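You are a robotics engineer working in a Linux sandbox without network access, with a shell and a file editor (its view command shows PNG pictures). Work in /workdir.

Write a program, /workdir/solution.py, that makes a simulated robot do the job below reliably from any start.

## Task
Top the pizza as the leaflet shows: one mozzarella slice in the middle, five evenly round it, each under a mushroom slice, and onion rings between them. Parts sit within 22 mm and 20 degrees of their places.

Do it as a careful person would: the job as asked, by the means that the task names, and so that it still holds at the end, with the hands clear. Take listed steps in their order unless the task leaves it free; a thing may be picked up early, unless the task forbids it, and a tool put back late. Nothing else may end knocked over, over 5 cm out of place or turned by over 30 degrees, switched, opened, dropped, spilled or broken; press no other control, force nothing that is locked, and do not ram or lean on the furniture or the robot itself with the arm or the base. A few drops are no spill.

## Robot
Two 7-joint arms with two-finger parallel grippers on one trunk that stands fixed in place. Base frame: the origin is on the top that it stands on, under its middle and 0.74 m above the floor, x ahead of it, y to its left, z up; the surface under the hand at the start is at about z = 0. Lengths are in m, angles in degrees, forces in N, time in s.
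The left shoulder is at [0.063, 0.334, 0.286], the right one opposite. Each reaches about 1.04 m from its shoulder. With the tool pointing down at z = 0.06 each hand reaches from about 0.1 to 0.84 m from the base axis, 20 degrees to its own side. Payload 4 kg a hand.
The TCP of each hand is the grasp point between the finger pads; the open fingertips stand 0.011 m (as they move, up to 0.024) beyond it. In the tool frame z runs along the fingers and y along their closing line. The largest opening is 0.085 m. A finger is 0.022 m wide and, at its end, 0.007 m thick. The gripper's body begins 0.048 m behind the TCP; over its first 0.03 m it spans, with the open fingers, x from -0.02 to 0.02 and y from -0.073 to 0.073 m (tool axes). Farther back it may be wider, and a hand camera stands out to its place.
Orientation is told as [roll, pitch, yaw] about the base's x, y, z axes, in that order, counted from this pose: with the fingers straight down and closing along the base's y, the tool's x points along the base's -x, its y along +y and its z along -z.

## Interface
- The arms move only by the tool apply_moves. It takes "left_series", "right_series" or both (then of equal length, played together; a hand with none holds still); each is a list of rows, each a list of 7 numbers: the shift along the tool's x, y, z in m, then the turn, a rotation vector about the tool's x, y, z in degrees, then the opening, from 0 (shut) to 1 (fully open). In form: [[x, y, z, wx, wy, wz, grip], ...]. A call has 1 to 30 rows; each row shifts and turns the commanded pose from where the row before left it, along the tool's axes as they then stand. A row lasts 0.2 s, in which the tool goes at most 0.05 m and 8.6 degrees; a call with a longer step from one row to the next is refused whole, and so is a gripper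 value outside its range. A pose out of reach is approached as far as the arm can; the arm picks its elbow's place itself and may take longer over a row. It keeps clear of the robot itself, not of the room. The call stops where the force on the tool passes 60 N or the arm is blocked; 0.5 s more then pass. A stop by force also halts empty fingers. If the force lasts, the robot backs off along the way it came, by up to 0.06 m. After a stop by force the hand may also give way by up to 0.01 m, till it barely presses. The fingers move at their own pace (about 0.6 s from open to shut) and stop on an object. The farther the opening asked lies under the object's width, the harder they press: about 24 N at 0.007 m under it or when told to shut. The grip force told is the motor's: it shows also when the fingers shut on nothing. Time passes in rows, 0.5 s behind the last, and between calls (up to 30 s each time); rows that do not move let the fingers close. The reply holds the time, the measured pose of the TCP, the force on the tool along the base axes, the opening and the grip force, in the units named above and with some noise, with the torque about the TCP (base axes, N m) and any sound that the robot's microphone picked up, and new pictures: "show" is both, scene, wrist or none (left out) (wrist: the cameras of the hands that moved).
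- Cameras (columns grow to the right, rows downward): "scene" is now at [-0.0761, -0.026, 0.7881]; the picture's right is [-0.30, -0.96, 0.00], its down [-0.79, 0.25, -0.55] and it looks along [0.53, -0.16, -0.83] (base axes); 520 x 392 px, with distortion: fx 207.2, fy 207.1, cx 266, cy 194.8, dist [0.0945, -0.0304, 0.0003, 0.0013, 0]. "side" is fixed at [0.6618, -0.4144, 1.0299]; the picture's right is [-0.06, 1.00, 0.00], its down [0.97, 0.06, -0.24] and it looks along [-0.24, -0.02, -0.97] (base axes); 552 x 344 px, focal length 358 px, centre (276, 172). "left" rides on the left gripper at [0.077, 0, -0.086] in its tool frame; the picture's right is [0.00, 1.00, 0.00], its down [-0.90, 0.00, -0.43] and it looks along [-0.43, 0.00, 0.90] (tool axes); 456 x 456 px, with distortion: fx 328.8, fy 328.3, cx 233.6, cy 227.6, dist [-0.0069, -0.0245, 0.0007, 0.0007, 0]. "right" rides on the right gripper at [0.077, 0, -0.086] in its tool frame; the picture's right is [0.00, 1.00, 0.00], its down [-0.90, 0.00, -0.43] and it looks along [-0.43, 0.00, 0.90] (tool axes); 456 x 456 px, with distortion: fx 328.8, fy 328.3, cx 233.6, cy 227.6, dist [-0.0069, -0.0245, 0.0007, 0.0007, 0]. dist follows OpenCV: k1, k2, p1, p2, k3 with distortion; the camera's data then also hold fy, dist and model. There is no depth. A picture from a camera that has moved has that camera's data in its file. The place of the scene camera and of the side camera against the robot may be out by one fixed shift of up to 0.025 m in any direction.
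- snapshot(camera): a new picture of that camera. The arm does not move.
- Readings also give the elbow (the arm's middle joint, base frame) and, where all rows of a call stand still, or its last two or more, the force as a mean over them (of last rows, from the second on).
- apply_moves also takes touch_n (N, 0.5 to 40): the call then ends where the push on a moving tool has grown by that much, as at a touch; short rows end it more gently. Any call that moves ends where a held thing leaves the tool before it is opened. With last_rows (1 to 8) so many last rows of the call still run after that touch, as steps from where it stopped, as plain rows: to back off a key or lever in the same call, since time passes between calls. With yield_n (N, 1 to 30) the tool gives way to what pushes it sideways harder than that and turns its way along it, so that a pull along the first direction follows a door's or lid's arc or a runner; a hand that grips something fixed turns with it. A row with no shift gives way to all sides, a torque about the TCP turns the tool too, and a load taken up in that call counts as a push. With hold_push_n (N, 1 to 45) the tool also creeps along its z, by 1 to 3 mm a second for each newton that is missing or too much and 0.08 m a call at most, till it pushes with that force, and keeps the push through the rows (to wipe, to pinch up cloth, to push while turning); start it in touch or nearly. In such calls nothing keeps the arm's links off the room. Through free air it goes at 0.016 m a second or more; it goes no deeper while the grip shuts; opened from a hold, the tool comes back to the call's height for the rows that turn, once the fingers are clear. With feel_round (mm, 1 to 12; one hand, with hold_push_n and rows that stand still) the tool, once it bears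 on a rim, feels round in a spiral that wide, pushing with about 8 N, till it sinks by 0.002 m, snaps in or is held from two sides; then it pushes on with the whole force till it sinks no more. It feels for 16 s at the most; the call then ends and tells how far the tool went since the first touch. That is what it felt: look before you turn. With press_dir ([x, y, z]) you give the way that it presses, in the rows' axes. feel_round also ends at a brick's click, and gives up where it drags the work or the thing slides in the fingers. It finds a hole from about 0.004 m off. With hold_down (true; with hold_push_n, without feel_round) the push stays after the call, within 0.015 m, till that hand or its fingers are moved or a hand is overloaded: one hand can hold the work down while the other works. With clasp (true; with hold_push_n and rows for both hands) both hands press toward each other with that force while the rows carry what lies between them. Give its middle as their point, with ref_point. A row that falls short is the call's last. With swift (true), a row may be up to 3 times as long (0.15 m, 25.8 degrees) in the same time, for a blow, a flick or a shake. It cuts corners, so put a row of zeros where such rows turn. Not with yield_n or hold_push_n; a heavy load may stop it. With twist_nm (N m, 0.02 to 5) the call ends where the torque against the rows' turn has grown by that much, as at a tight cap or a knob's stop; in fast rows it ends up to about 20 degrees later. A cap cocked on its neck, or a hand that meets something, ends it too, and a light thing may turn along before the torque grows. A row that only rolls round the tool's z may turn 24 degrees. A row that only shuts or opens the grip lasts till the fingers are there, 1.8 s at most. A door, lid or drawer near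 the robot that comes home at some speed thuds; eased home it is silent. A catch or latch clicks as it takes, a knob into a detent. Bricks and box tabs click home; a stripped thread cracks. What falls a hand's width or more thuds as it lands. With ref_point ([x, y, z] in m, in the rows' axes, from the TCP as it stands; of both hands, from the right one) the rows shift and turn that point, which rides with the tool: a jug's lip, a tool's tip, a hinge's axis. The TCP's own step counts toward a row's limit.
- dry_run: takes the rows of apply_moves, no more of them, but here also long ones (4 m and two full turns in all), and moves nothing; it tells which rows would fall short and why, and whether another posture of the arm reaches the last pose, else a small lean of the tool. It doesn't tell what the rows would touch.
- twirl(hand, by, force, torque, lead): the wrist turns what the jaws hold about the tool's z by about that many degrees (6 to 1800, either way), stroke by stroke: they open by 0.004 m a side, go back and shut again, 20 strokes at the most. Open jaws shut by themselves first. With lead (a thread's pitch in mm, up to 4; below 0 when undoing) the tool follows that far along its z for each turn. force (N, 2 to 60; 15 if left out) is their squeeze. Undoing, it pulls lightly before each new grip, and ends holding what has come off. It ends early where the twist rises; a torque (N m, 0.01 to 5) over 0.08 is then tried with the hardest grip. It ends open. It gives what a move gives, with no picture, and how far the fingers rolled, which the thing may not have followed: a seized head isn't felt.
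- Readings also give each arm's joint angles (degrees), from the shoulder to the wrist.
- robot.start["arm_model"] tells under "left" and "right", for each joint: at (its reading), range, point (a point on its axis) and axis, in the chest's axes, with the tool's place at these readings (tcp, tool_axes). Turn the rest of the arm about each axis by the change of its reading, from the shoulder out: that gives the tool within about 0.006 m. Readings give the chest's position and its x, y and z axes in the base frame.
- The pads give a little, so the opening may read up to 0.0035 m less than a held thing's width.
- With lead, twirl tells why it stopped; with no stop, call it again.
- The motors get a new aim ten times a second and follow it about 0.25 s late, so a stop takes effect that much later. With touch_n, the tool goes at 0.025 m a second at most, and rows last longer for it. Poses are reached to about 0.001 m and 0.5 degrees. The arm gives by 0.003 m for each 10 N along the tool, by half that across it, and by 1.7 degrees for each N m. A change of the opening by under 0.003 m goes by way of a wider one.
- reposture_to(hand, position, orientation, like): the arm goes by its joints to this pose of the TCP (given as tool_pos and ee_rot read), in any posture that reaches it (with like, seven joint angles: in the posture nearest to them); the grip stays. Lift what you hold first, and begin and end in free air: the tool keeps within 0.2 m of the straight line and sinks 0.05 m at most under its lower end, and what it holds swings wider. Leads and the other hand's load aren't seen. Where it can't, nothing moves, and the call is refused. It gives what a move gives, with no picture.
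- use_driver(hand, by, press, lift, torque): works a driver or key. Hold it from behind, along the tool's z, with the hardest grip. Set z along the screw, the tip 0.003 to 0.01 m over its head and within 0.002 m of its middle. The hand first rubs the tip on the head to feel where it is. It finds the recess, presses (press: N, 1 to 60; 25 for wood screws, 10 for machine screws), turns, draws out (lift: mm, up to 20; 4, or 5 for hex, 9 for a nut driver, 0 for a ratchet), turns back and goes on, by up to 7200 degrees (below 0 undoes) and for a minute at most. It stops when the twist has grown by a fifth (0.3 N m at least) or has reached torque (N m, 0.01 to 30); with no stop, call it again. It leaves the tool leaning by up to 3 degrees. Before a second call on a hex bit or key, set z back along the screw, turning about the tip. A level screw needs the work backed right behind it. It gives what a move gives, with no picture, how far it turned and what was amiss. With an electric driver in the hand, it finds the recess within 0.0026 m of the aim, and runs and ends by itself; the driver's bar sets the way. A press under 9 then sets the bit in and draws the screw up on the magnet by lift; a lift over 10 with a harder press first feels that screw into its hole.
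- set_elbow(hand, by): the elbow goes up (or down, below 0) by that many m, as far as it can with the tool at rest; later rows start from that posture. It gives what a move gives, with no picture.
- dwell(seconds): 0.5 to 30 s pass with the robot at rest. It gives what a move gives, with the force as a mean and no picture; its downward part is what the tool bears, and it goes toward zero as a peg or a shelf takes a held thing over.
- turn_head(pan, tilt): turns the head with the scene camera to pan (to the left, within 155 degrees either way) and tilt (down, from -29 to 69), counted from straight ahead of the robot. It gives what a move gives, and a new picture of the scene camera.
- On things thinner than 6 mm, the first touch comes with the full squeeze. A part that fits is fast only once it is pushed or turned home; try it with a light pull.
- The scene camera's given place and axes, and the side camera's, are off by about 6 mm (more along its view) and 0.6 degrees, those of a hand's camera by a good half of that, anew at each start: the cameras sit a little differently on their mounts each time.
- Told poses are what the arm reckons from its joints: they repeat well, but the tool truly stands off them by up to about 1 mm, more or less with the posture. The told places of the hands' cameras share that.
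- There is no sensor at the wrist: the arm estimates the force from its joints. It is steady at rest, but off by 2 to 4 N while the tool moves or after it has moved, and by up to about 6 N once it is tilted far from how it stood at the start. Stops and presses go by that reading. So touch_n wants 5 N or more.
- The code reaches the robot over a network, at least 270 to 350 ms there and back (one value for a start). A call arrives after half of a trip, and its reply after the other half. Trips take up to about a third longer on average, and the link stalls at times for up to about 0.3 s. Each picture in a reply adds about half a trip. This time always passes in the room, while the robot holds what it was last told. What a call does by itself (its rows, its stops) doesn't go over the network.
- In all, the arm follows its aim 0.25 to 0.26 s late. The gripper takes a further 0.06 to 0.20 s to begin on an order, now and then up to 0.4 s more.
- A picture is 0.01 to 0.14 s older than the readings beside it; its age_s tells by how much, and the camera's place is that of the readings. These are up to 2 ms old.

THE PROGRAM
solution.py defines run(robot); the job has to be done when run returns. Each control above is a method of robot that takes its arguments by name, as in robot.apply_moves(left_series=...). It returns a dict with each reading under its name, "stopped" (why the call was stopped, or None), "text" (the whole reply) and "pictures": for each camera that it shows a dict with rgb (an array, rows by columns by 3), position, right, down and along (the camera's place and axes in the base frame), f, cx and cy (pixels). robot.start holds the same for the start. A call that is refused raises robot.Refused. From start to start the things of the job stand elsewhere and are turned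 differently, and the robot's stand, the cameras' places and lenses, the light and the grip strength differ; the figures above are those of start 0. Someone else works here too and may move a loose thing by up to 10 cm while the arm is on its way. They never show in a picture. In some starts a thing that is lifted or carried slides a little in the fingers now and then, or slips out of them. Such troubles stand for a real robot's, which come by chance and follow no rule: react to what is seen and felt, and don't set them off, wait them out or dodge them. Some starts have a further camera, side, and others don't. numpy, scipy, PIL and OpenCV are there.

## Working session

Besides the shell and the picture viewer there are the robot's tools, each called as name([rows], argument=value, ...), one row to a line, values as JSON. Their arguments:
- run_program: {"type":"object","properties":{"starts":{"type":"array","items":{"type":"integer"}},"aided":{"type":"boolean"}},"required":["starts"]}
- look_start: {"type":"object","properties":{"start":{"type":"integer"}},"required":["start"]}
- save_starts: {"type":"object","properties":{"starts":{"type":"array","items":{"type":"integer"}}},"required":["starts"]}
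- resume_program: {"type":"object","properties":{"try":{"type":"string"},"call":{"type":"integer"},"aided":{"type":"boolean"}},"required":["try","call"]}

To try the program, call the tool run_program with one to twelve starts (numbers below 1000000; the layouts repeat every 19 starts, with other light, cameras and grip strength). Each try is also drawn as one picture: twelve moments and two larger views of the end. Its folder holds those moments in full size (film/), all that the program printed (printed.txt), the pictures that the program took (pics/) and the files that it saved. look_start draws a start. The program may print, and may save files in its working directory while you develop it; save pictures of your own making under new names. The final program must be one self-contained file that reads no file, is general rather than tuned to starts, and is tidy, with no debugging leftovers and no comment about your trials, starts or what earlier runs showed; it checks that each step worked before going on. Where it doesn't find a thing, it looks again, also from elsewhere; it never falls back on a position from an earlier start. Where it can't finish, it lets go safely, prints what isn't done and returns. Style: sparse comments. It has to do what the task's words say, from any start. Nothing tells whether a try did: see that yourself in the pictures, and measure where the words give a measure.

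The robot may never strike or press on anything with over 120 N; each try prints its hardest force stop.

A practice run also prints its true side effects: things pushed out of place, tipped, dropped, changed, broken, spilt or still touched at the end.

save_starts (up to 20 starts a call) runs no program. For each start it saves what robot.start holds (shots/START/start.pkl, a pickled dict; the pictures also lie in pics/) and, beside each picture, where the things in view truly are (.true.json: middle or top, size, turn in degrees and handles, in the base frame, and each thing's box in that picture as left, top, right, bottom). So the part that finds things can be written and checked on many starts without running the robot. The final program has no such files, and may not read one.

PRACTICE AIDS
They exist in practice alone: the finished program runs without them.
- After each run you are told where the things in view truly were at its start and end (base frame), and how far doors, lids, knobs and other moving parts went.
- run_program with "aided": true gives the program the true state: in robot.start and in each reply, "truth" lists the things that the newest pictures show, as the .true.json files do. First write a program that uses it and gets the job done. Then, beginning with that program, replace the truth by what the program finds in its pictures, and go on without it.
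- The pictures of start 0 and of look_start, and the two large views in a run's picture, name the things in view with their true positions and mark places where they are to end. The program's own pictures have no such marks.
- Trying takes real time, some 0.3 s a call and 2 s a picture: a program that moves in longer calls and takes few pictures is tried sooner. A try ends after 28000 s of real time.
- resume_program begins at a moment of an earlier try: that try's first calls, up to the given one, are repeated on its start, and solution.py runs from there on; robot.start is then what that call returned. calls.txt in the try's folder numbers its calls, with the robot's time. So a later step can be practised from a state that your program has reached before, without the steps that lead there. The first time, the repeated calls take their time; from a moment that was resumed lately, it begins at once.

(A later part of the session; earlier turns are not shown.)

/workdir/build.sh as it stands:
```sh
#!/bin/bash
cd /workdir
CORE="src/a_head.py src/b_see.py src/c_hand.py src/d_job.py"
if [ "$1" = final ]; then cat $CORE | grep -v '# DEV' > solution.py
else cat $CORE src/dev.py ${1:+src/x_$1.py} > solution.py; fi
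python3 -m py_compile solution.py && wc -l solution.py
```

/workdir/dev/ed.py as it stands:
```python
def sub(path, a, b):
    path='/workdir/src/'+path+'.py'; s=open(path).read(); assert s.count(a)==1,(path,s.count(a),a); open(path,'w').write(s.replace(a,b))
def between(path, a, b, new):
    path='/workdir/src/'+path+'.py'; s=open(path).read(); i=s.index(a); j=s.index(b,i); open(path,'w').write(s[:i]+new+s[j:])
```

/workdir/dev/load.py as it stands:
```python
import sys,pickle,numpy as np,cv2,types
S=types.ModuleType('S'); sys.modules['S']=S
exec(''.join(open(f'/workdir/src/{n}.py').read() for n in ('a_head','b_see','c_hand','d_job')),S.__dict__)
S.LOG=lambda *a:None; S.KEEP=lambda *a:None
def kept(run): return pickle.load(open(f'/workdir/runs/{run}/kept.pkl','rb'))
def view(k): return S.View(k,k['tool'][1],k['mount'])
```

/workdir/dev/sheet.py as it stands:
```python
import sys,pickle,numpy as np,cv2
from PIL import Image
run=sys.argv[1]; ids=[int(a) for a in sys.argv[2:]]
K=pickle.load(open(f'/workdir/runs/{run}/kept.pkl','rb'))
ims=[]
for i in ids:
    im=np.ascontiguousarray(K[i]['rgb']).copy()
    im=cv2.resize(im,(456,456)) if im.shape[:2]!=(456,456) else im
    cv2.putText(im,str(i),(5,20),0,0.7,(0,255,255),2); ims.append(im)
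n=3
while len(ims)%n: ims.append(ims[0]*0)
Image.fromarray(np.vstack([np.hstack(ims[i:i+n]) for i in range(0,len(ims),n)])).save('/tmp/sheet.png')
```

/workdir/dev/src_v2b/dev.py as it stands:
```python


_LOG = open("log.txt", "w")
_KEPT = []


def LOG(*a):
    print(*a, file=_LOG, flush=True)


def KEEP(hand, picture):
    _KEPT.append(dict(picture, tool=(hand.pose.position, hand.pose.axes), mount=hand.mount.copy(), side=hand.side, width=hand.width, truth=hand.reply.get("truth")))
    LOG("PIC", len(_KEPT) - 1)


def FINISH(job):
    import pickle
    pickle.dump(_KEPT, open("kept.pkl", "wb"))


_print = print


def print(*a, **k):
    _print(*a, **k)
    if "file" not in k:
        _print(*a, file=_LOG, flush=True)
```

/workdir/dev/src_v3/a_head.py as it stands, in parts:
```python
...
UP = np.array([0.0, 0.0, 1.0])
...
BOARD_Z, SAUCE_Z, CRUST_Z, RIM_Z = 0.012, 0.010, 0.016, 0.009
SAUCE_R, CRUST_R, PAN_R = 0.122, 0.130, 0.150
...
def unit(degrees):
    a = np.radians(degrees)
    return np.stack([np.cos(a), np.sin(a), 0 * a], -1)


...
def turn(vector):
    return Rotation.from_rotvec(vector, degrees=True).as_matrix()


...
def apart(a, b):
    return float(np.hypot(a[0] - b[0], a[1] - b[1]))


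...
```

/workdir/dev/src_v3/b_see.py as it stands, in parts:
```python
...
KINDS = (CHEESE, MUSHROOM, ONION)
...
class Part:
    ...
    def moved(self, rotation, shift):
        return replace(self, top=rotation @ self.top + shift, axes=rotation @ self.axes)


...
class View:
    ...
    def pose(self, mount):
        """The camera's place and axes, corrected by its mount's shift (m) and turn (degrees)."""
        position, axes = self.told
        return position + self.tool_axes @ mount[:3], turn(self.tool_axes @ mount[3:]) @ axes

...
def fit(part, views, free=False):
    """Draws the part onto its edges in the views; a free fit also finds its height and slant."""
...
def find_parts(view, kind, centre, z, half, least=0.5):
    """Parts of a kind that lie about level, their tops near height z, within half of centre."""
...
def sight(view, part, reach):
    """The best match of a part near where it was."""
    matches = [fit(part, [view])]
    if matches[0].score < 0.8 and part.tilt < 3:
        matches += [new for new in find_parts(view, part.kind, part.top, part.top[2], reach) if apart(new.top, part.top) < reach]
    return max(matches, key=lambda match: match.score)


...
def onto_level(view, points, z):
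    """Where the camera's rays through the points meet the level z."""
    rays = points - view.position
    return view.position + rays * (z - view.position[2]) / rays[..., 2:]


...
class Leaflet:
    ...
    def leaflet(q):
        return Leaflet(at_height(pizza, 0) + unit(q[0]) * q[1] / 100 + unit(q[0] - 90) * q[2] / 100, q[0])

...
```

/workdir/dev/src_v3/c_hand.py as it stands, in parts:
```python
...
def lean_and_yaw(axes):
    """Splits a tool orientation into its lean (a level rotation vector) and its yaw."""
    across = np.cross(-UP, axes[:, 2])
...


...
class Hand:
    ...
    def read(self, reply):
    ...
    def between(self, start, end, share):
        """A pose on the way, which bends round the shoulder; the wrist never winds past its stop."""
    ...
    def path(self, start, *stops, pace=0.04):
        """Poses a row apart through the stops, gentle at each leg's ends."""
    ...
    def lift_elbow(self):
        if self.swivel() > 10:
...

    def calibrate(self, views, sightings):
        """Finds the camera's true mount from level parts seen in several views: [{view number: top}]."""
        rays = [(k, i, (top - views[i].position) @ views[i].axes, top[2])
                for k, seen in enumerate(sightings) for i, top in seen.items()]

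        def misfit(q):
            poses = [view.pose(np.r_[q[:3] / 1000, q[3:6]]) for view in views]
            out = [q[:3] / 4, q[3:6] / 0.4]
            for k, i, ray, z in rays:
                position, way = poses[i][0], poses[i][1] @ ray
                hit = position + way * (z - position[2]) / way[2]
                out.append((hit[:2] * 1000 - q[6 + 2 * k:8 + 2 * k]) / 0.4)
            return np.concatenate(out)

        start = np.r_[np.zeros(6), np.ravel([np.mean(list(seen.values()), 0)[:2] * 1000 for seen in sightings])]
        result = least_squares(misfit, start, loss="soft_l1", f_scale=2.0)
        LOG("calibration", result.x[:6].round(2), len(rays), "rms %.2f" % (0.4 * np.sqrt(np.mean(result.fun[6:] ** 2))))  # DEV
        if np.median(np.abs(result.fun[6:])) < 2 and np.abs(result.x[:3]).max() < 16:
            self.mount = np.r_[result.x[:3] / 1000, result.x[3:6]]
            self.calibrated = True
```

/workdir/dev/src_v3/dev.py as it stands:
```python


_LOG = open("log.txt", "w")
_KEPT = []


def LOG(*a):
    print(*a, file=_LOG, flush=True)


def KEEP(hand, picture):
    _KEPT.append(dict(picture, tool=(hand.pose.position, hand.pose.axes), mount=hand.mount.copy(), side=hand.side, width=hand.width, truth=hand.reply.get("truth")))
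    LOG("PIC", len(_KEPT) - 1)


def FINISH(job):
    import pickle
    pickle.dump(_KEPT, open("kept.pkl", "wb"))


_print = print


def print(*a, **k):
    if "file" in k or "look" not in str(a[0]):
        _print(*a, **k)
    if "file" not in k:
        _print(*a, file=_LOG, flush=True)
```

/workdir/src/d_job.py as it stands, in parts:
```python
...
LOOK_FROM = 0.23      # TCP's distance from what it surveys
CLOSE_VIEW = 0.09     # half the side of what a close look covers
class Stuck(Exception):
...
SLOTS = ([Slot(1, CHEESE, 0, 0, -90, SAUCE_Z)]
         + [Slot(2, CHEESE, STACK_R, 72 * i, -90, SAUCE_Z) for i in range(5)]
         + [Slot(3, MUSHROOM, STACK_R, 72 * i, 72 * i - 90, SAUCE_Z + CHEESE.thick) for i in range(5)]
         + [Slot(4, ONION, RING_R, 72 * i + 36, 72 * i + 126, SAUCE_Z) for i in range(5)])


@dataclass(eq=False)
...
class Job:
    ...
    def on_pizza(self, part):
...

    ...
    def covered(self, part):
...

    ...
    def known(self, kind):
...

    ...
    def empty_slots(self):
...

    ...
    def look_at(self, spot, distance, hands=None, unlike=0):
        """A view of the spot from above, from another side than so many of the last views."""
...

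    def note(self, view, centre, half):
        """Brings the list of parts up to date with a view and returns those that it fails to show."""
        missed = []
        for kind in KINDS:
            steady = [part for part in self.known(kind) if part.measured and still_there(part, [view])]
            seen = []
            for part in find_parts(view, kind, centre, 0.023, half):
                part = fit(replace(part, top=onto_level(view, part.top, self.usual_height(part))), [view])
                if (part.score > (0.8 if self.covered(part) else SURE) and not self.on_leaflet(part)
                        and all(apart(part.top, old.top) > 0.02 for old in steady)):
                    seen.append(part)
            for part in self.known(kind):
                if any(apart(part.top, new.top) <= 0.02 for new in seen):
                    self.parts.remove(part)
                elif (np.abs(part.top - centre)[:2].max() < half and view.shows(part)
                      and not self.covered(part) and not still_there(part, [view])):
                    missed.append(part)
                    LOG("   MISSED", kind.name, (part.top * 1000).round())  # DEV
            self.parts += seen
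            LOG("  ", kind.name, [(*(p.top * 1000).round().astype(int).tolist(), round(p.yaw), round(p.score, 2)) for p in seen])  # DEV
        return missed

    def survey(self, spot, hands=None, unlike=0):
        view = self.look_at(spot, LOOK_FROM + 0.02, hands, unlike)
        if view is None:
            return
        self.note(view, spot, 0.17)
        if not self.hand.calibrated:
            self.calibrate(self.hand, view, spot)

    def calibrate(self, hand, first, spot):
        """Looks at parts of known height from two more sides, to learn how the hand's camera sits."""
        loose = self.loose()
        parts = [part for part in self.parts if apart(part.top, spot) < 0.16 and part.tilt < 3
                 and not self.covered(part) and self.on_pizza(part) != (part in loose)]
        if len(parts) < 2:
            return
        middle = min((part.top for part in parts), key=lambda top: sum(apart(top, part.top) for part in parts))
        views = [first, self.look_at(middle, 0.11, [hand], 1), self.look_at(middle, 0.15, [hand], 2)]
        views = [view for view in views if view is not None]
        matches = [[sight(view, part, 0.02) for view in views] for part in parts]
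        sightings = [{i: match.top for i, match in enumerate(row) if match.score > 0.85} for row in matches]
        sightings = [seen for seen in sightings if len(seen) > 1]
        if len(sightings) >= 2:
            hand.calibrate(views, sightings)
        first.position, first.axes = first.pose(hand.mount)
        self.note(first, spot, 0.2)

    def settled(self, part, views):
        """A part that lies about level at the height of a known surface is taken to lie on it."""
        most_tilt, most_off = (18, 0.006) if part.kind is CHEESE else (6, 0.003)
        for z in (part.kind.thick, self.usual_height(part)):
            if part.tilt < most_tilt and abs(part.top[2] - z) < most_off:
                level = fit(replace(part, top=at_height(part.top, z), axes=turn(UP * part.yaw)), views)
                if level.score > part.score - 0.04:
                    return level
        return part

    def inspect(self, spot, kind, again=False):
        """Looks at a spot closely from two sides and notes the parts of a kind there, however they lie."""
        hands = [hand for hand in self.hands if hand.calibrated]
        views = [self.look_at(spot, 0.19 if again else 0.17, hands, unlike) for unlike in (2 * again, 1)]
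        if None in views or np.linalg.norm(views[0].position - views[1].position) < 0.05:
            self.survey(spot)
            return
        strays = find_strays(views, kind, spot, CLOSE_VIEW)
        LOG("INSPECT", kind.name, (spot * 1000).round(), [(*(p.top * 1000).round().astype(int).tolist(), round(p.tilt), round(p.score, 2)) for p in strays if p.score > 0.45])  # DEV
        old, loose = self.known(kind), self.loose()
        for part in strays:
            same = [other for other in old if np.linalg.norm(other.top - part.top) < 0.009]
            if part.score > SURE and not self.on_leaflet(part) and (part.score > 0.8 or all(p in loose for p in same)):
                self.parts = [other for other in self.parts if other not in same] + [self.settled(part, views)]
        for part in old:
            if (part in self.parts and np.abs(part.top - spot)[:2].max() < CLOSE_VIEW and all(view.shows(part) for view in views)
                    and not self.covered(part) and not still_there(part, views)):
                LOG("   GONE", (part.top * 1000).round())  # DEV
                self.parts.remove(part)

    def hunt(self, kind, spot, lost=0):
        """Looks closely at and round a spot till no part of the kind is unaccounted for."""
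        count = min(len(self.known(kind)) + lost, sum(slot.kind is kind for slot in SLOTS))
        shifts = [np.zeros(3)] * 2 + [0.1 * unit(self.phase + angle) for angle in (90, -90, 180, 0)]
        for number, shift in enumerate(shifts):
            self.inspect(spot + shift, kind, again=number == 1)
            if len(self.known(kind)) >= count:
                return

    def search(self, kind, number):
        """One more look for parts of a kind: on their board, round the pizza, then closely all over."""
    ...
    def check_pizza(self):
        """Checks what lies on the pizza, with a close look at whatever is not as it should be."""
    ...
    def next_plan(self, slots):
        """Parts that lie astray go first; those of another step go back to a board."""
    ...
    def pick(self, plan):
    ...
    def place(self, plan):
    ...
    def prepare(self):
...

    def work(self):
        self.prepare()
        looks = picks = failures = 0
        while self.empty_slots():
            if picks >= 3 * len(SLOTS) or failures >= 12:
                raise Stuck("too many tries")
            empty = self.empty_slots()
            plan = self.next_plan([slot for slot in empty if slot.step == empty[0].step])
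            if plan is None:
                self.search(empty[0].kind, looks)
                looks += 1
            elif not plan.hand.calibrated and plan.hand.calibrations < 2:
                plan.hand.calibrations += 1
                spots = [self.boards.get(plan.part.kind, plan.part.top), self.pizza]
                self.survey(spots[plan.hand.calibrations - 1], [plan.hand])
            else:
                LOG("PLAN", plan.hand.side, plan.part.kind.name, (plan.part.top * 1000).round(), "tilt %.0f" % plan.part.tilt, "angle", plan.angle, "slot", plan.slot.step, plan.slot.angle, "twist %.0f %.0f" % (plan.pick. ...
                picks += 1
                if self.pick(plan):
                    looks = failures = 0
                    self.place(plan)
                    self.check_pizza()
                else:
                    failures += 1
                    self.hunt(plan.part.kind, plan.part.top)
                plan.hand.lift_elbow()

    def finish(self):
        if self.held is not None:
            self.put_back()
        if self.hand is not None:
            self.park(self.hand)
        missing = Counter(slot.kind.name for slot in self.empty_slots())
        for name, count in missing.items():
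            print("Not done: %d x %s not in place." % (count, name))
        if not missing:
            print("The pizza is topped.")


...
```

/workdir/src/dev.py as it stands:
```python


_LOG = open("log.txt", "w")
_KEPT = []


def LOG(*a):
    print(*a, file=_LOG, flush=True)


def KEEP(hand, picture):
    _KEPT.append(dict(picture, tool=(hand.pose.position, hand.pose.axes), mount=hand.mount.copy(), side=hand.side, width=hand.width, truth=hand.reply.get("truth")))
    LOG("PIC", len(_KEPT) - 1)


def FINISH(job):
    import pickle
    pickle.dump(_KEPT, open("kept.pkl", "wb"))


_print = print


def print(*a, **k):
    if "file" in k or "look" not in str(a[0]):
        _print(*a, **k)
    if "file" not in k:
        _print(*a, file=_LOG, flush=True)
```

View /tmp/sheet.png

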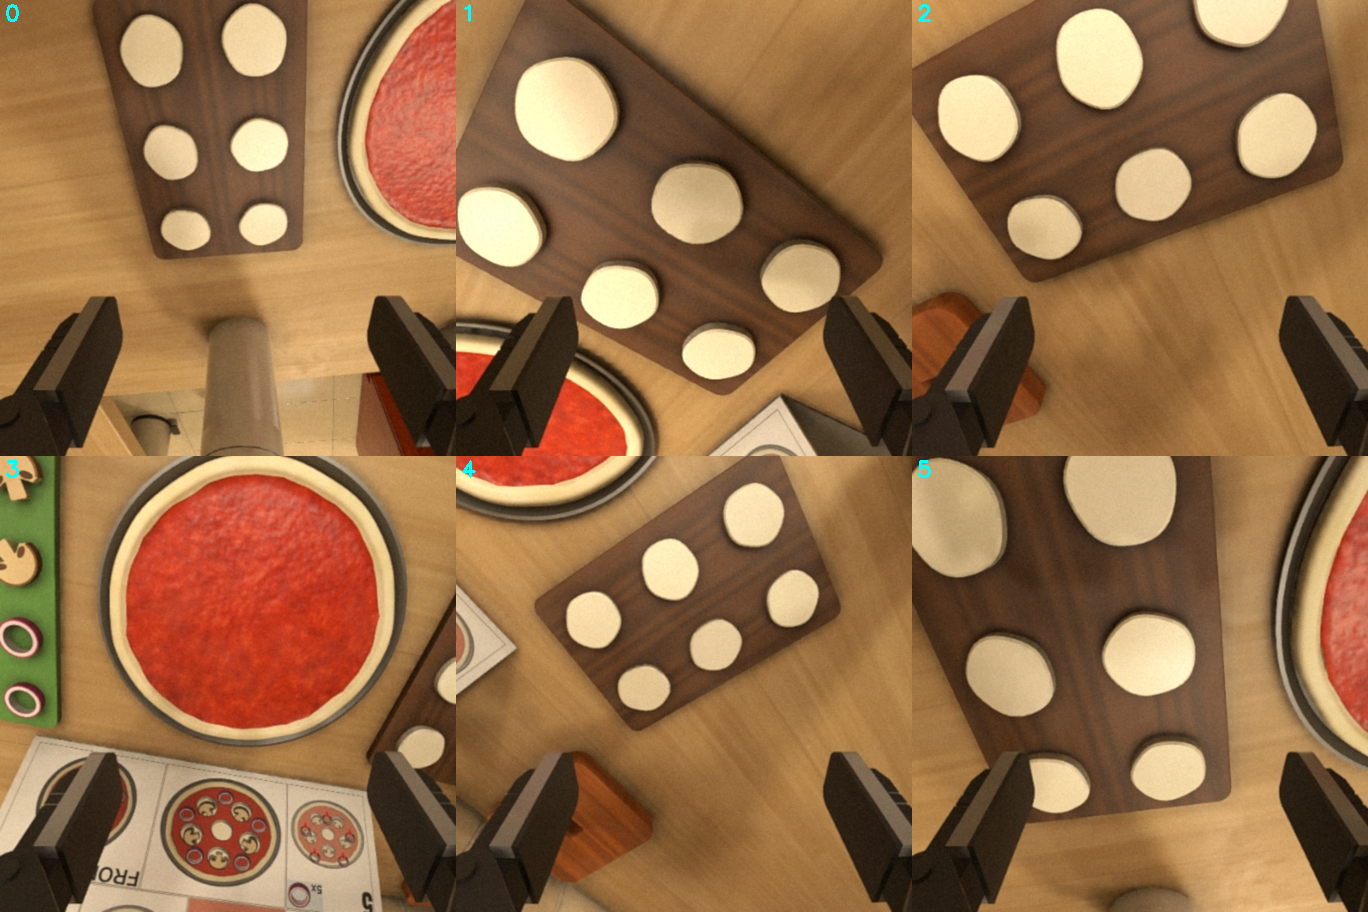

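```bash
cd /workdir && python3 - <<'E'
import sys; sys.path.insert(0,'dev')
from ed import *
sub('b_see','''        matches += [new for new in find_parts(view, part.kind, part.top, part.top[2], reach) if apart(new.top, part.top) < reach]
''','''        found = find_parts(view, part.kind, part.top, part.top[2], reach, 0.3)
        matches += [new for new in found if apart(new.top, part.top) < reach]
''')
between('c_hand','    def calibrate(self','        def misfit(q)','''    def calibrate(self, views, parts):
        """Finds the camera's true mount from level parts of known height, seen in several views."""
        for first in (True, False):
            matches = [[sight(view, part, 0.02) for view in views] for part in parts]
            if first:
                matches = [[fit(match, [view], free=True) for match, view in zip(row, views)] for row in matches]
            sightings = [{i: onto_level(views[i], match.top, part.top[2]) for i, match in enumerate(row) if match.score > 0.85}
                         for part, row in zip(parts, matches)]
            mount = self.best_mount(views, [seen for seen in sightings if len(seen) > 1])
            if mount is None:
                break
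            self.mount, self.calibrated = mount, not first
            for view in views:
                view.position, view.axes = view.pose(mount)

    @staticmethod
    def best_mount(views, sightings):
        """The mount with which the sightings of each part, {view number: top}, fall together; None if unsure."""
        rays = [(k, i, (top - views[i].position) @ views[i].axes, top[2])
                for k, seen in enumerate(sightings) for i, top in seen.items()]
        if len(rays) < 6 or len({ray[1] for ray in rays}) < 3:
            return None

''')
s=open('src/c_hand.py').read()
i=s.index('        if np.median(np.abs(result.fun[6:])) < 2')
s=s[:i]+'''        sound = np.median(np.abs(result.fun[6:])) < 2 and np.abs(result.x[:3]).max() < 18
        return np.r_[result.x[:3] / 1000, result.x[3:6]] if sound else None


'''
open('src/c_hand.py','w').write(s)
between('d_job','    def calibrate(self','    def settled(self','''    def marks(self, spot):
        """Parts near a spot whose height is known."""
        loose = self.loose()
        return [part for part in self.parts if apart(part.top, spot) < 0.16 and part.tilt < 1 and not self.covered(part)
                and (part not in loose if self.on_pizza(part) else abs(part.lowest - BOARD_Z) < 0.001)]

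    def calibrate(self, hand, first, spot):
        """Looks at the parts near a spot from two more sides, to learn how the hand's camera sits."""
        parts = self.marks(spot)
        if len(parts) > 1:
            middle = min((part.top for part in parts), key=lambda top: sum(apart(top, part.top) for part in parts))
            views = [first, self.look_at(middle, 0.11, [hand], 1), self.look_at(middle, 0.15, [hand], 2)]
            if None not in views:
                hand.calibrate(views, parts)
                self.note(first, spot, 0.2)

''')
sub('d_job','''            elif not plan.hand.calibrated and plan.hand.calibrations < 2:
                plan.hand.calibrations += 1
                spots = [self.boards.get(plan.part.kind, plan.part.top), self.pizza]
                self.survey(spots[plan.hand.calibrations - 1], [plan.hand])
''','''            elif not plan.hand.calibrated and plan.hand.calibrations < 4:
                spots = [self.boards.get(plan.part.kind, plan.part.top), self.pizza]
                spots.sort(key=lambda spot: -min(len(self.marks(spot)), 3))
                self.survey(spots[plan.hand.calibrations % 2], [plan.hand])
                plan.hand.calibrations += 1
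''')
sub('d_job','''    def note(self, view, centre, half):''','''    def note(self, view, centre, half, kinds=KINDS):''')
sub('d_job','''        missed = []
        for kind in KINDS:''','''        missed = []
        for kind in kinds:''')
sub('d_job','''                LOG("   GONE", (part.top * 1000).round())  # DEV
                self.parts.remove(part)
''','''                LOG("   GONE", (part.top * 1000).round())  # DEV
                self.parts.remove(part)
        self.note(views[1], spot, CLOSE_VIEW, [other for other in KINDS if other is not kind])
''')
E
cat > dev/test_calib.py <<'E'
import sys,glob,os,re; sys.path.insert(0,'/workdir/dev')
from load import *
from multiprocessing import Pool
cv2.setNumThreads(1)
def things(k): return k['truth'] if isinstance(k['truth'],list) else k['truth']['things']
def errors(K,hov,side,mount):
    E=[]
    for i,kind in hov:
        k=K[i]
        if k['side']!=side: continue
        T=[t for t in things(k) if t['name']==kind.name and S.apart(t['centre'],k['tool'][0])<.02 and t['tilt']==0]
        if not T: continue
        p=S.Part(kind,np.array(T[0]['centre'])+S.UP*kind.thick/2,S.turn(S.UP*T[0]['yaw']))
        m=S.sight(S.View(k,k['tool'][1],mount),p,.02); E.append((S.apart(m.top,p.top)*1000,m.score))
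        if len(E)>5: break
    E=np.array(E); return 'hover %.1f/%.1f mm score %.2f'%(np.median(E[:,0]),E[:,0].max(),E[:,1].min()) if len(E) else '-'
def one(r):
    K=kept(os.path.basename(r)); last=None; hov=[]; cal=[]; out=[]
    for line in open(r+'/log.txt'):
        if line.startswith('PIC'): last=int(line.split()[1])
        elif line.startswith('PLAN'): kind=[k for k in S.KINDS if k.name in line][0]
        elif line.startswith('   hover'): hov.append((last,kind))
        elif line.startswith('calibration') and last not in [c[0] for c in cal]: cal.append((last,np.array(re.search(r'\[(.*)\]',line)[1].split(),float)))
    for i,old in cal:
        ks=K[i-2:i+1]; views=[S.View(k,k['tool'][1]) for k in ks]; spot=ks[1]['tool'][0]
        parts=[p for kind in S.KINDS for p in S.find_parts(views[0],kind,spot,S.BOARD_Z+kind.thick,.16,.68)]
        T=things(ks[0]); pz=[t for k in K[:12] for t in things(k) if 'pizza' in t['name']][0]['centre']
        parts=[p for p in parts if S.apart(p.top,pz)>.16 and S.apart(p.top,spot)<.17]
        h=S.Hand.__new__(S.Hand); h.mount=np.zeros(6); h.calibrated=False; log=[]; S.LOG=lambda *a:log.append(a)
        h.calibrate(views,parts); old[:3]/=1000; side=ks[0]['side']
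        out.append('%s %s old %s | new %s %s rays %s %s'%(os.path.basename(r)[2:],side[0],errors(K,hov,side,old),h.calibrated,(h.mount[:3]*1000).round(1),[l[2] for l in log],errors(K,hov,side,h.mount)))
    return out
if __name__=='__main__':
    with Pool(2) as p:
        for o in p.imap(one,sorted(sum((glob.glob('/workdir/runs/'+a+'*') for a in sys.argv[1:]),[]))): print('\n'.join(o))
E
python3 dev/test_calib.py 014 015 016 017
```

```text
4_start12 l old hover 1.2/1.4 mm score 0.93 | new True [-2.7 -0.4  5.9] rays [13, 13] hover 1.3/1.6 mm score 0.94
4_start12 r old hover 1.6/2.5 mm score 0.92 | new False [0. 0. 0.] rays [] hover 2.2/2.7 mm score 0.79
4_start9 l old - | new True [4.3 1.3 2.8] rays [16, 16] -
4_start9 r old hover 1.0/1.2 mm score 0.94 | new True [-2.7  0.7  3. ] rays [15, 15] hover 1.0/1.2 mm score 0.94
5_start14 l old hover 2.3/2.3 mm score 0.92 | new True [-0.3  1.3 -4.4] rays [11, 11] hover 2.5/2.5 mm score 0.92
5_start14 r old hover 1.3/2.8 mm score 0.90 | new True [ 3.3  2.  -9.6] rays [14, 14] hover 0.8/2.0 mm score 0.93
5_start15 l old hover 0.8/1.1 mm score 0.92 | new True [-1.1 -2.7 -2.1] rays [15, 15] hover 0.8/1.1 mm score 0.92
5_start15 r old hover 0.6/1.0 mm score 0.90 | new True [ 0.7 -4.2 -0.7] rays [6, 6] hover 1.5/1.5 mm score 0.90
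6_start16 l old hover 1.0/1.3 mm score 0.92 | new True [-2.1 -2.3 -0.9] rays [11, 11] hover 1.0/1.3 mm score 0.93
6_start16 r old hover 1.8/2.6 mm score 0.88 | new True [-3.5  1.2 -2.1] rays [6, 6] hover 1.8/2.6 mm score 0.88
7_start14 l old hover 1.2/1.2 mm score 0.94 | new True [ 0.2  0.7 -3. ] rays [13, 13] hover 1.3/1.3 mm score 0.94
7_start14 r old hover 1.0/1.7 mm score 0.80 | new True [ 3.5  1.3 -8.4] rays [15, 15] hover 0.9/1.6 mm score 0.81
7_start17 l old hover 1.3/2.5 mm score 0.92 | new True [ 3.3 -3.8 -1.5] rays [16, 16] hover 1.2/2.3 mm score 0.89
7_start17 r old hover 1.3/1.3 mm score 0.95 | new True [ 0.6 -1.4 -2.3] rays [6, 6] hover 1.3/1.3 mm score 0.95
7_start18 l old hover 0.7/1.3 mm score 0.88 | new True [ 0.2  2.9 -1. ] rays [14, 16] hover 0.8/1.3 mm score 0.88
7_start18 r old hover 0.7/0.7 mm score 0.93 | new True [-0.8 -1.2 -1.2] rays [6, 6] hover 0.7/0.7 mm score 0.93
7_start19 l old - | new True [ 1.4 -2.4  1.7] rays [13, 13] -
7_start19 r old hover 0.8/1.3 mm score 0.80 | new True [-0.6 -3.2  0.2] rays [14, 14] hover 0.8/1.3 mm score 0.79
7_start20 l old hover 4.9/5.4 mm score 0.43 | new True [-1.7 -3.7 10.8] rays [11, 11] hover 0.7/1.5 mm score 0.93
7_start20 r old hover 1.5/1.7 mm score 0.92 | new True [-0.3 -1.7 -0.6] rays [12, 12] hover 1.3/1.6 mm score 0.91
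7_start22 l old hover 0.5/0.5 mm score 0.96 | new True [-1.6 -1.3  5.1] rays [14, 14] hover 0.6/0.6 mm score 0.96
7_start22 r old hover 1.2/2.0 mm score 0.81 | new True [-0.   0.9 -1.4] rays [16, 16] hover 1.2/2.0 mm score 0.80
```

```bash
cd /workdir && grep -v "^dry\|^elbow" runs/014_start12/log.txt | sed -n '/^PIC 22/,/^PLAN/p' | cut -c1-190; python3 dev/sheet.py 014_start12 22 23 24
```

```text
PIC 22
   mozzarella slice []
   mushroom slice []
   onion ring []
right at [360.  21. 270.] tw 0 miss [ 0.2 -0.3  0.6] 0.2 q [46 23 -5 85  2 73 -2] sw 4 t 199.4 
PIC 23
   mozzarella slice [(387, -50, 20, -88, 0.94), (440, 22, 20, -88, 0.95), (365, 22, 20, -84, 0.94), (386, 93, 20, -94, 0.94), (302, 65, 20, -87, 0.92)]
   mushroom slice []
   onion ring []
right at [365.  22. 130.] tw 120 miss [-0.   0.4 -0.1] 0.2 q [ 28  37 -32  97  24  54  99] sw 21 t 205.4 
PIC 24
right at [365.  22. 165.] tw -88 miss [-0.   0.3  0.3] 0.3 q [ 64  30  22  96 -14  57 -76] sw 11 t 212.7 
right at [365.  22. 170.] tw -120 miss [-0.6  0.1  0.2] 0.1 q [  69   31   30   96  -18   58 -104] sw 15 t 214.8 
PIC 25
calibration [-3.97 -2.37  3.01 -0.08  0.04  0.03] 15 rms 0.09
   mozzarella slice [(383, -51, 20, -96, 0.94), (436, 21, 20, -89, 0.95), (361, 21, 20, -91, 0.94), (383, 92, 20, -90, 0.94), (300, 64, 20, -86, 0.92)]
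   mushroom slice [(330, -201, 21, -45, 0.87), (258, -206, 21, 115, 0.79)]
   onion ring [(474, -195, 22, -16, 0.95), (402, -198, 22, -2, 0.94)]
PLAN right mozzarella slice [284. 359.  21.] tilt 7 angle 345 slot 2 216 twist -15 23 lean 6.6 0.0 cost 2.7
```

View /tmp/sheet.png

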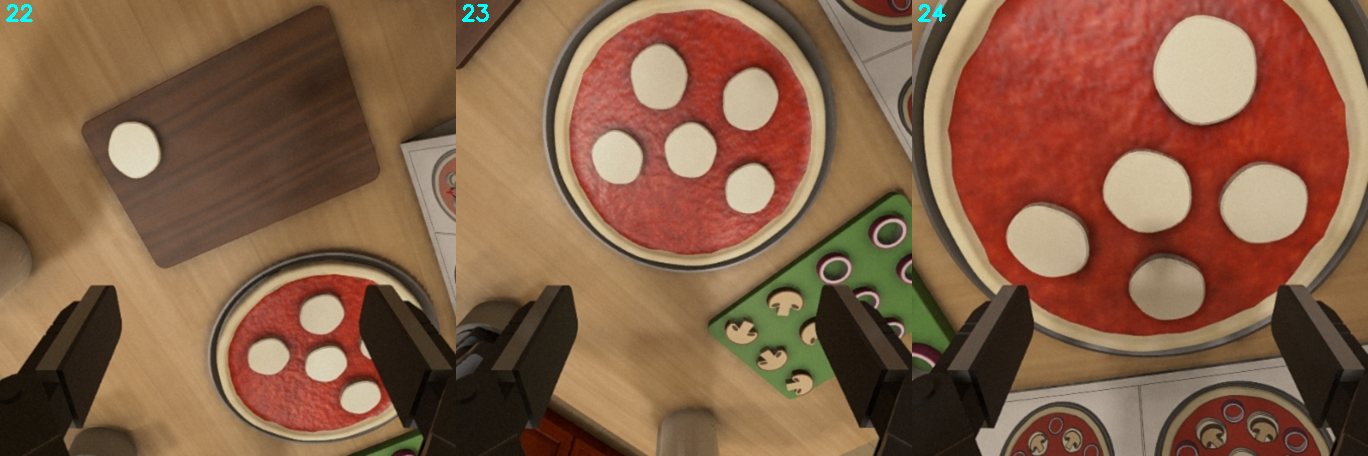

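```bash
cd /workdir && python3 - <<'E'
import sys; sys.path.insert(0,'dev')
from ed import *
between('d_job','    def survey(self','    def settled(self','''    def survey(self, spot, hands=None, unlike=0):
        view = self.look_at(spot, LOOK_FROM + 0.02, hands, unlike)
        if view is None:
            return
        if not self.hand.calibrated:
            if len(self.marks(spot)) < 3:
                self.note(view, spot, 0.17)
            self.calibrate(self.hand, view, self.marks(spot))
        self.note(view, spot, 0.17)

    def marks(self, spot):
        """Parts near a spot whose height is known."""
        loose = self.loose()
        return [part for part in self.parts if apart(part.top, spot) < 0.16 and part.tilt < 1 and not self.covered(part)
                and (part not in loose if self.on_pizza(part) else abs(part.lowest - BOARD_Z) < 0.001)]

    def calibrate(self, hand, first, parts):
        """Looks at the parts from two more sides, to learn how the hand's camera sits."""
        if len(parts) > 1:
            middle = min((part.top for part in parts), key=lambda top: sum(apart(top, part.top) for part in parts))
            views = [first, self.look_at(middle, 0.11, [hand], 1), self.look_at(middle, 0.15, [hand], 2)]
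            if None not in views:
                hand.calibrate(views, parts)

''')
between('d_job','    def work(self','    def finish(self','''    def work(self):
        self.prepare()
        step = looks = picks = failures = 0
        while self.empty_slots():
            if picks >= 3 * len(SLOTS) or failures >= 12:
                raise Stuck("too many tries")
            empty = self.empty_slots()
            slots, kind = [slot for slot in empty if slot.step == empty[0].step], empty[0].kind
            unseen = slots[0].step > step and len(self.known(kind)) < NEEDED[kind]
            step = max(step, slots[0].step)
            plan = None if unseen else self.next_plan(slots)
            if plan is None:
                self.search(kind, looks)
                looks += 1
            elif not plan.hand.calibrated and plan.hand.calibrations < 4:
                spots = sorted([self.boards.get(kind, plan.part.top), self.pizza], key=lambda s: -min(len(self.marks(s)), 3))
                self.survey(spots[plan.hand.calibrations % 2], [plan.hand])
                plan.hand.calibrations += 1
            else:
                LOG("PLAN", plan.hand.side, plan.part.kind.name, (plan.part.top * 1000).round(), "tilt %.0f" % plan.part.tilt, "angle", plan.angle, "slot", plan.slot.step, plan.slot.angle, "twist %.0f %.0f" % (plan.pick.twist, plan.place.twist), "lean %.1f %.1f" % (np.linalg.norm(lean_and_yaw(plan.pick.axes)[0]), np.linalg.norm(lean_and_yaw(plan.place.axes)[0])), "cost %.1f" % plan.cost)  # DEV
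                picks += 1
                if self.pick(plan):
                    looks = failures = 0
                    self.place(plan)
                    self.check_pizza()
                else:
                    failures += 1
                    self.hunt(plan.part.kind, plan.part.top)
                plan.hand.lift_elbow()

''')
sub('d_job','''72 * i + 126, SAUCE_Z) for i in range(5)])
''','''72 * i + 126, SAUCE_Z) for i in range(5)])
NEEDED = Counter(slot.kind for slot in SLOTS)
''')
sub('d_job','sum(slot.kind is kind for slot in SLOTS))','NEEDED[kind])')
E
cat > src/x_shift.py <<'E'


_next_plan, _unmoved, _pick = Job.next_plan, Job.pizza_unmoved, Job.pick
_state = {"shifted": False, "blind": False}


def _shifting_plan(self, slots):
    rng = _state.setdefault("rng", np.random.default_rng(int(abs(self.robot.start["pictures"]["scene"]["rgb"].sum())) % 100000))
    if _state.get("picked") and rng.random() < 0.45 and not any(map(self.on_pizza, self.loose())):
        shift = rng.uniform(0.02, 0.1) * unit(self.leaflet.facing + rng.uniform(70, 290))
        angle = rng.uniform(-15, 15) * (len(self.empty_slots()) < 14) * (rng.random() < 0.5)
        if all(apart(p.top, self.pizza + shift) > PAN_R + 0.005 for p in self.parts if not self.on_pizza(p)):
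            r = turn(UP * angle)
            self.parts = [p.moved(r, self.pizza + shift - r @ self.pizza) if self.on_pizza(p) else p for p in self.parts]
            self.pizza, self.phase = self.pizza + shift, self.phase + angle
            _state["blind"] = rng.random() < 0.4
            LOG("DROP belief", (shift * 1000).round(), round(angle), "blind" * _state["blind"])
    _state["picked"] = False
    return _next_plan(self, slots)


def _blind(self, view):
    blind, _state["blind"] = _state["blind"], False
    return blind or _unmoved(self, view)


def _picked(self, plan):
    _state["picked"] = _pick(self, plan)
    return _state["picked"]


Job.next_plan, Job.pizza_unmoved, Job.pick = _shifting_plan, _blind, _picked
E
./build.sh shift
```

```text
1454 solution.py
```

run_program(starts=[20,23,32], aided=true)

```text
start 20: the program ran to its end; ended at 578 s after 254 calls; force stops 0; side effects: none; picture: runs/018_start20/film.png
truly, at the start (base frame, m): pizza base middle [0.346, 0.039, 0.008], turned -88.0 degrees; mozzarella slice middle [0.272, 0.363, 0.017], turned 107.0 degrees; mozzarella slice middle [0.267, 0.275, 0.017], turned 174.0 degrees; mozzarella slice middle [0.362, 0.357, 0.017], turned -119.0 degrees; mozzarella slice middle [0.357, 0.269, 0.017], turned -52.0 degrees; mozzarella slice middle [0.452, 0.352, 0.017], turned 15.0 degrees; mozzarella slice middle [0.446, 0.264, 0.017], turned 82.0 degrees; mushroom slice middle [0.263, -0.182, 0.017], turned 110.0 degrees; mushroom slice middle [0.262, -0.249, 0.017], turned 177.0 degrees; mushroom slice middle [0.262, -0.318, 0.017], turned -116.0 degrees; mushroom slice middle [0.334, -0.182, 0.017], turned -49.0 degrees; mushroom slice middle [0.334, -0.25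, 0.017], turned 18.0 degrees; onion ring middle [0.406, -0.182, 0.017], turned 110.0 degrees; onion ring middle [0.406, -0.25, 0.017], turned 177.0 degrees; onion ring middle [0.406, -0.318, 0.017], turned -116.0 degrees; onion ring middle [0.478, -0.182, 0.017], turned -49.0 degrees
truly, at the end (base frame, m): pizza base middle [0.346, 0.039, 0.008], turned -88.0 degrees; mozzarella slice middle [0.367, -0.032, 0.015], turned -95.0 degrees; mozzarella slice middle [0.369, 0.111, 0.015], turned -93.0 degrees; mozzarella slice middle [0.423, 0.038, 0.015], turned -88.0 degrees; mozzarella slice middle [0.345, 0.04, 0.015], turned -92.0 degrees; mozzarella slice middle [0.286, 0.082, 0.015], turned -86.0 degrees; mozzarella slice middle [0.285, -0.006, 0.015], turned -90.0 degrees; mushroom slice middle [0.286, -0.006, 0.024], turned 126.0 degrees; mushroom slice middle [0.369, -0.033, 0.024], turned -163.0 degrees; mushroom slice middle [0.422, 0.038, 0.024], turned -91.0 degrees; mushroom slice middle [0.37, 0.109, 0.024], turned -18.0 degrees; mushroom slice middle [0.287, 0.082, 0.024], turned 54.0 degrees; onion ring middle [0.426, 0.094, 0.015], turned 128.0 degrees; onion ring middle [0.251, 0.037, 0.015], turned 158.0 degrees; onion ring middle [0.423, -0.018, 0.015], turned -72.0 degrees; onion ring middle [0.318, -0.051, 0.015], turned -36.0 degrees
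The pizza is topped.

start 23: the program ran to its end; ended at 769 s after 314 calls; force stops 0; side effects: topping mushroom4 broken; picture: runs/018_start23/film.png
truly, at the start (base frame, m): pizza base middle [0.417, -0.247, 0.008], turned -45.0 degrees; mozzarella slice middle [0.117, -0.116, 0.017], turned 159.0 degrees; mozzarella slice middle [0.183, -0.174, 0.017], turned -134.0 degrees; mozzarella slice middle [0.177, -0.048, 0.017], turned -67.0 degrees; mozzarella slice middle [0.243, -0.106, 0.017], turned 0.0 degrees; mozzarella slice middle [0.236, 0.019, 0.017], turned 67.0 degrees; mozzarella slice middle [0.302, -0.039, 0.017], turned 134.0 degrees; mushroom slice middle [0.491, -0.473, 0.017], turned 155.0 degrees; mushroom slice middle [0.538, -0.521, 0.017], turned -138.0 degrees; mushroom slice middle [0.586, -0.57, 0.017], turned -71.0 degrees; mushroom slice middle [0.542, -0.423, 0.017], turned -4.0 degrees; mushroom slice middle [0.59, -0.471, 0.017], turned 63.0 degrees; onion ring middle [0.593, -0.372, 0.017], turned 155.0 degrees; onion ring middle [0.641, -0.42, 0.017], turned -138.0 degrees; onion ring middle [0.689, -0.468, 0.017], turned -71.0 degrees; onion ring middle [0.643, -0.321, 0.017], turned -4.0 degrees
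truly, at the end (base frame, m): pizza base middle [0.417, -0.247, 0.008], turned -45.0 degrees; mozzarella slice middle [0.406, -0.322, 0.015], turned -48.0 degrees; mozzarella slice middle [0.384, -0.181, 0.015], turned -42.0 degrees; mozzarella slice middle [0.47, -0.195, 0.015], turned -42.0 degrees; mozzarella slice middle [0.416, -0.244, 0.015], turned -43.0 degrees; mozzarella slice middle [0.344, -0.259, 0.015], turned -46.0 degrees; mozzarella slice middle [0.484, -0.282, 0.015], turned -51.0 degrees; mushroom slice middle [0.408, -0.322, 0.024], turned 172.0 degrees; mushroom slice middle [0.484, -0.282, 0.024], turned -116.0 degrees; mushroom slice middle [0.47, -0.194, 0.024], turned -45.0 degrees; mushroom slice middle [0.381, -0.182, 0.024], turned 28.0 degrees; mushroom slice middle [0.346, -0.262, 0.024], turned 100.0 degrees; onion ring middle [0.352, -0.317, 0.015], turned 174.0 degrees; onion ring middle [0.512, -0.231, 0.015], turned -92.0 degrees; onion ring middle [0.463, -0.333, 0.015], turned -53.0 degrees; onion ring middle [0.332, -0.207, 0.015], turned 45.0 degrees
The pizza is topped.

start 32: the program ran to its end; ended at 471 s after 202 calls; force stops 0; side effects: none; picture: runs/018_start32/film.png
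truly, at the start (base frame, m): pizza base middle [0.336, -0.249, 0.008], turned -46.0 degrees; mozzarella slice middle [0.043, -0.113, 0.017], turned 155.0 degrees; mozzarella slice middle [0.105, -0.176, 0.017], turned -138.0 degrees; mozzarella slice middle [0.107, -0.05, 0.017], turned -71.0 degrees; mozzarella slice middle [0.169, -0.113, 0.017], turned -4.0 degrees; mozzarella slice middle [0.171, 0.013, 0.017], turned 63.0 degrees; mozzarella slice middle [0.233, -0.049, 0.017], turned 130.0 degrees; mushroom slice middle [0.428, -0.482, 0.017], turned 153.0 degrees; mushroom slice middle [0.474, -0.532, 0.017], turned -140.0 degrees; mushroom slice middle [0.52, -0.583, 0.017], turned -73.0 degrees; mushroom slice middle [0.481, -0.434, 0.017], turned -6.0 degrees; mushroom slice middle [0.528, -0.484, 0.017], turned 61.0 degrees; onion ring middle [0.534, -0.385, 0.017], turned 153.0 degrees; onion ring middle [0.58, -0.435, 0.017], turned -140.0 degrees; onion ring middle [0.626, -0.485, 0.017], turned -73.0 degrees; onion ring middle [0.587, -0.336, 0.017], turned -6.0 degrees
truly, at the end (base frame, m): pizza base middle [0.336, -0.249, 0.008], turned -46.0 degrees; mozzarella slice middle [0.321, -0.326, 0.015], turned -48.0 degrees; mozzarella slice middle [0.39, -0.195, 0.015], turned -43.0 degrees; mozzarella slice middle [0.3, -0.185, 0.015], turned -43.0 degrees; mozzarella slice middle [0.403, -0.284, 0.015], turned -45.0 degrees; mozzarella slice middle [0.338, -0.25, 0.015], turned -47.0 degrees; mozzarella slice middle [0.264, -0.264, 0.015], turned -39.0 degrees; mushroom slice middle [0.322, -0.324, 0.024], turned 168.0 degrees; mushroom slice middle [0.4, -0.288, 0.024], turned -120.0 degrees; mushroom slice middle [0.393, -0.201, 0.024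], turned -48.0 degrees; mushroom slice middle [0.307, -0.181, 0.024], turned 24.0 degrees; mushroom slice middle [0.263, -0.259, 0.024], turned 96.0 degrees; onion ring middle [0.375, -0.338, 0.015], turned 159.0 degrees; onion ring middle [0.254, -0.202, 0.015], turned -98.0 degrees; onion ring middle [0.433, -0.241, 0.015], turned -4.0 degrees; onion ring middle [0.356, -0.157, 0.015], turned 3.0 degrees
The pizza is topped.
```

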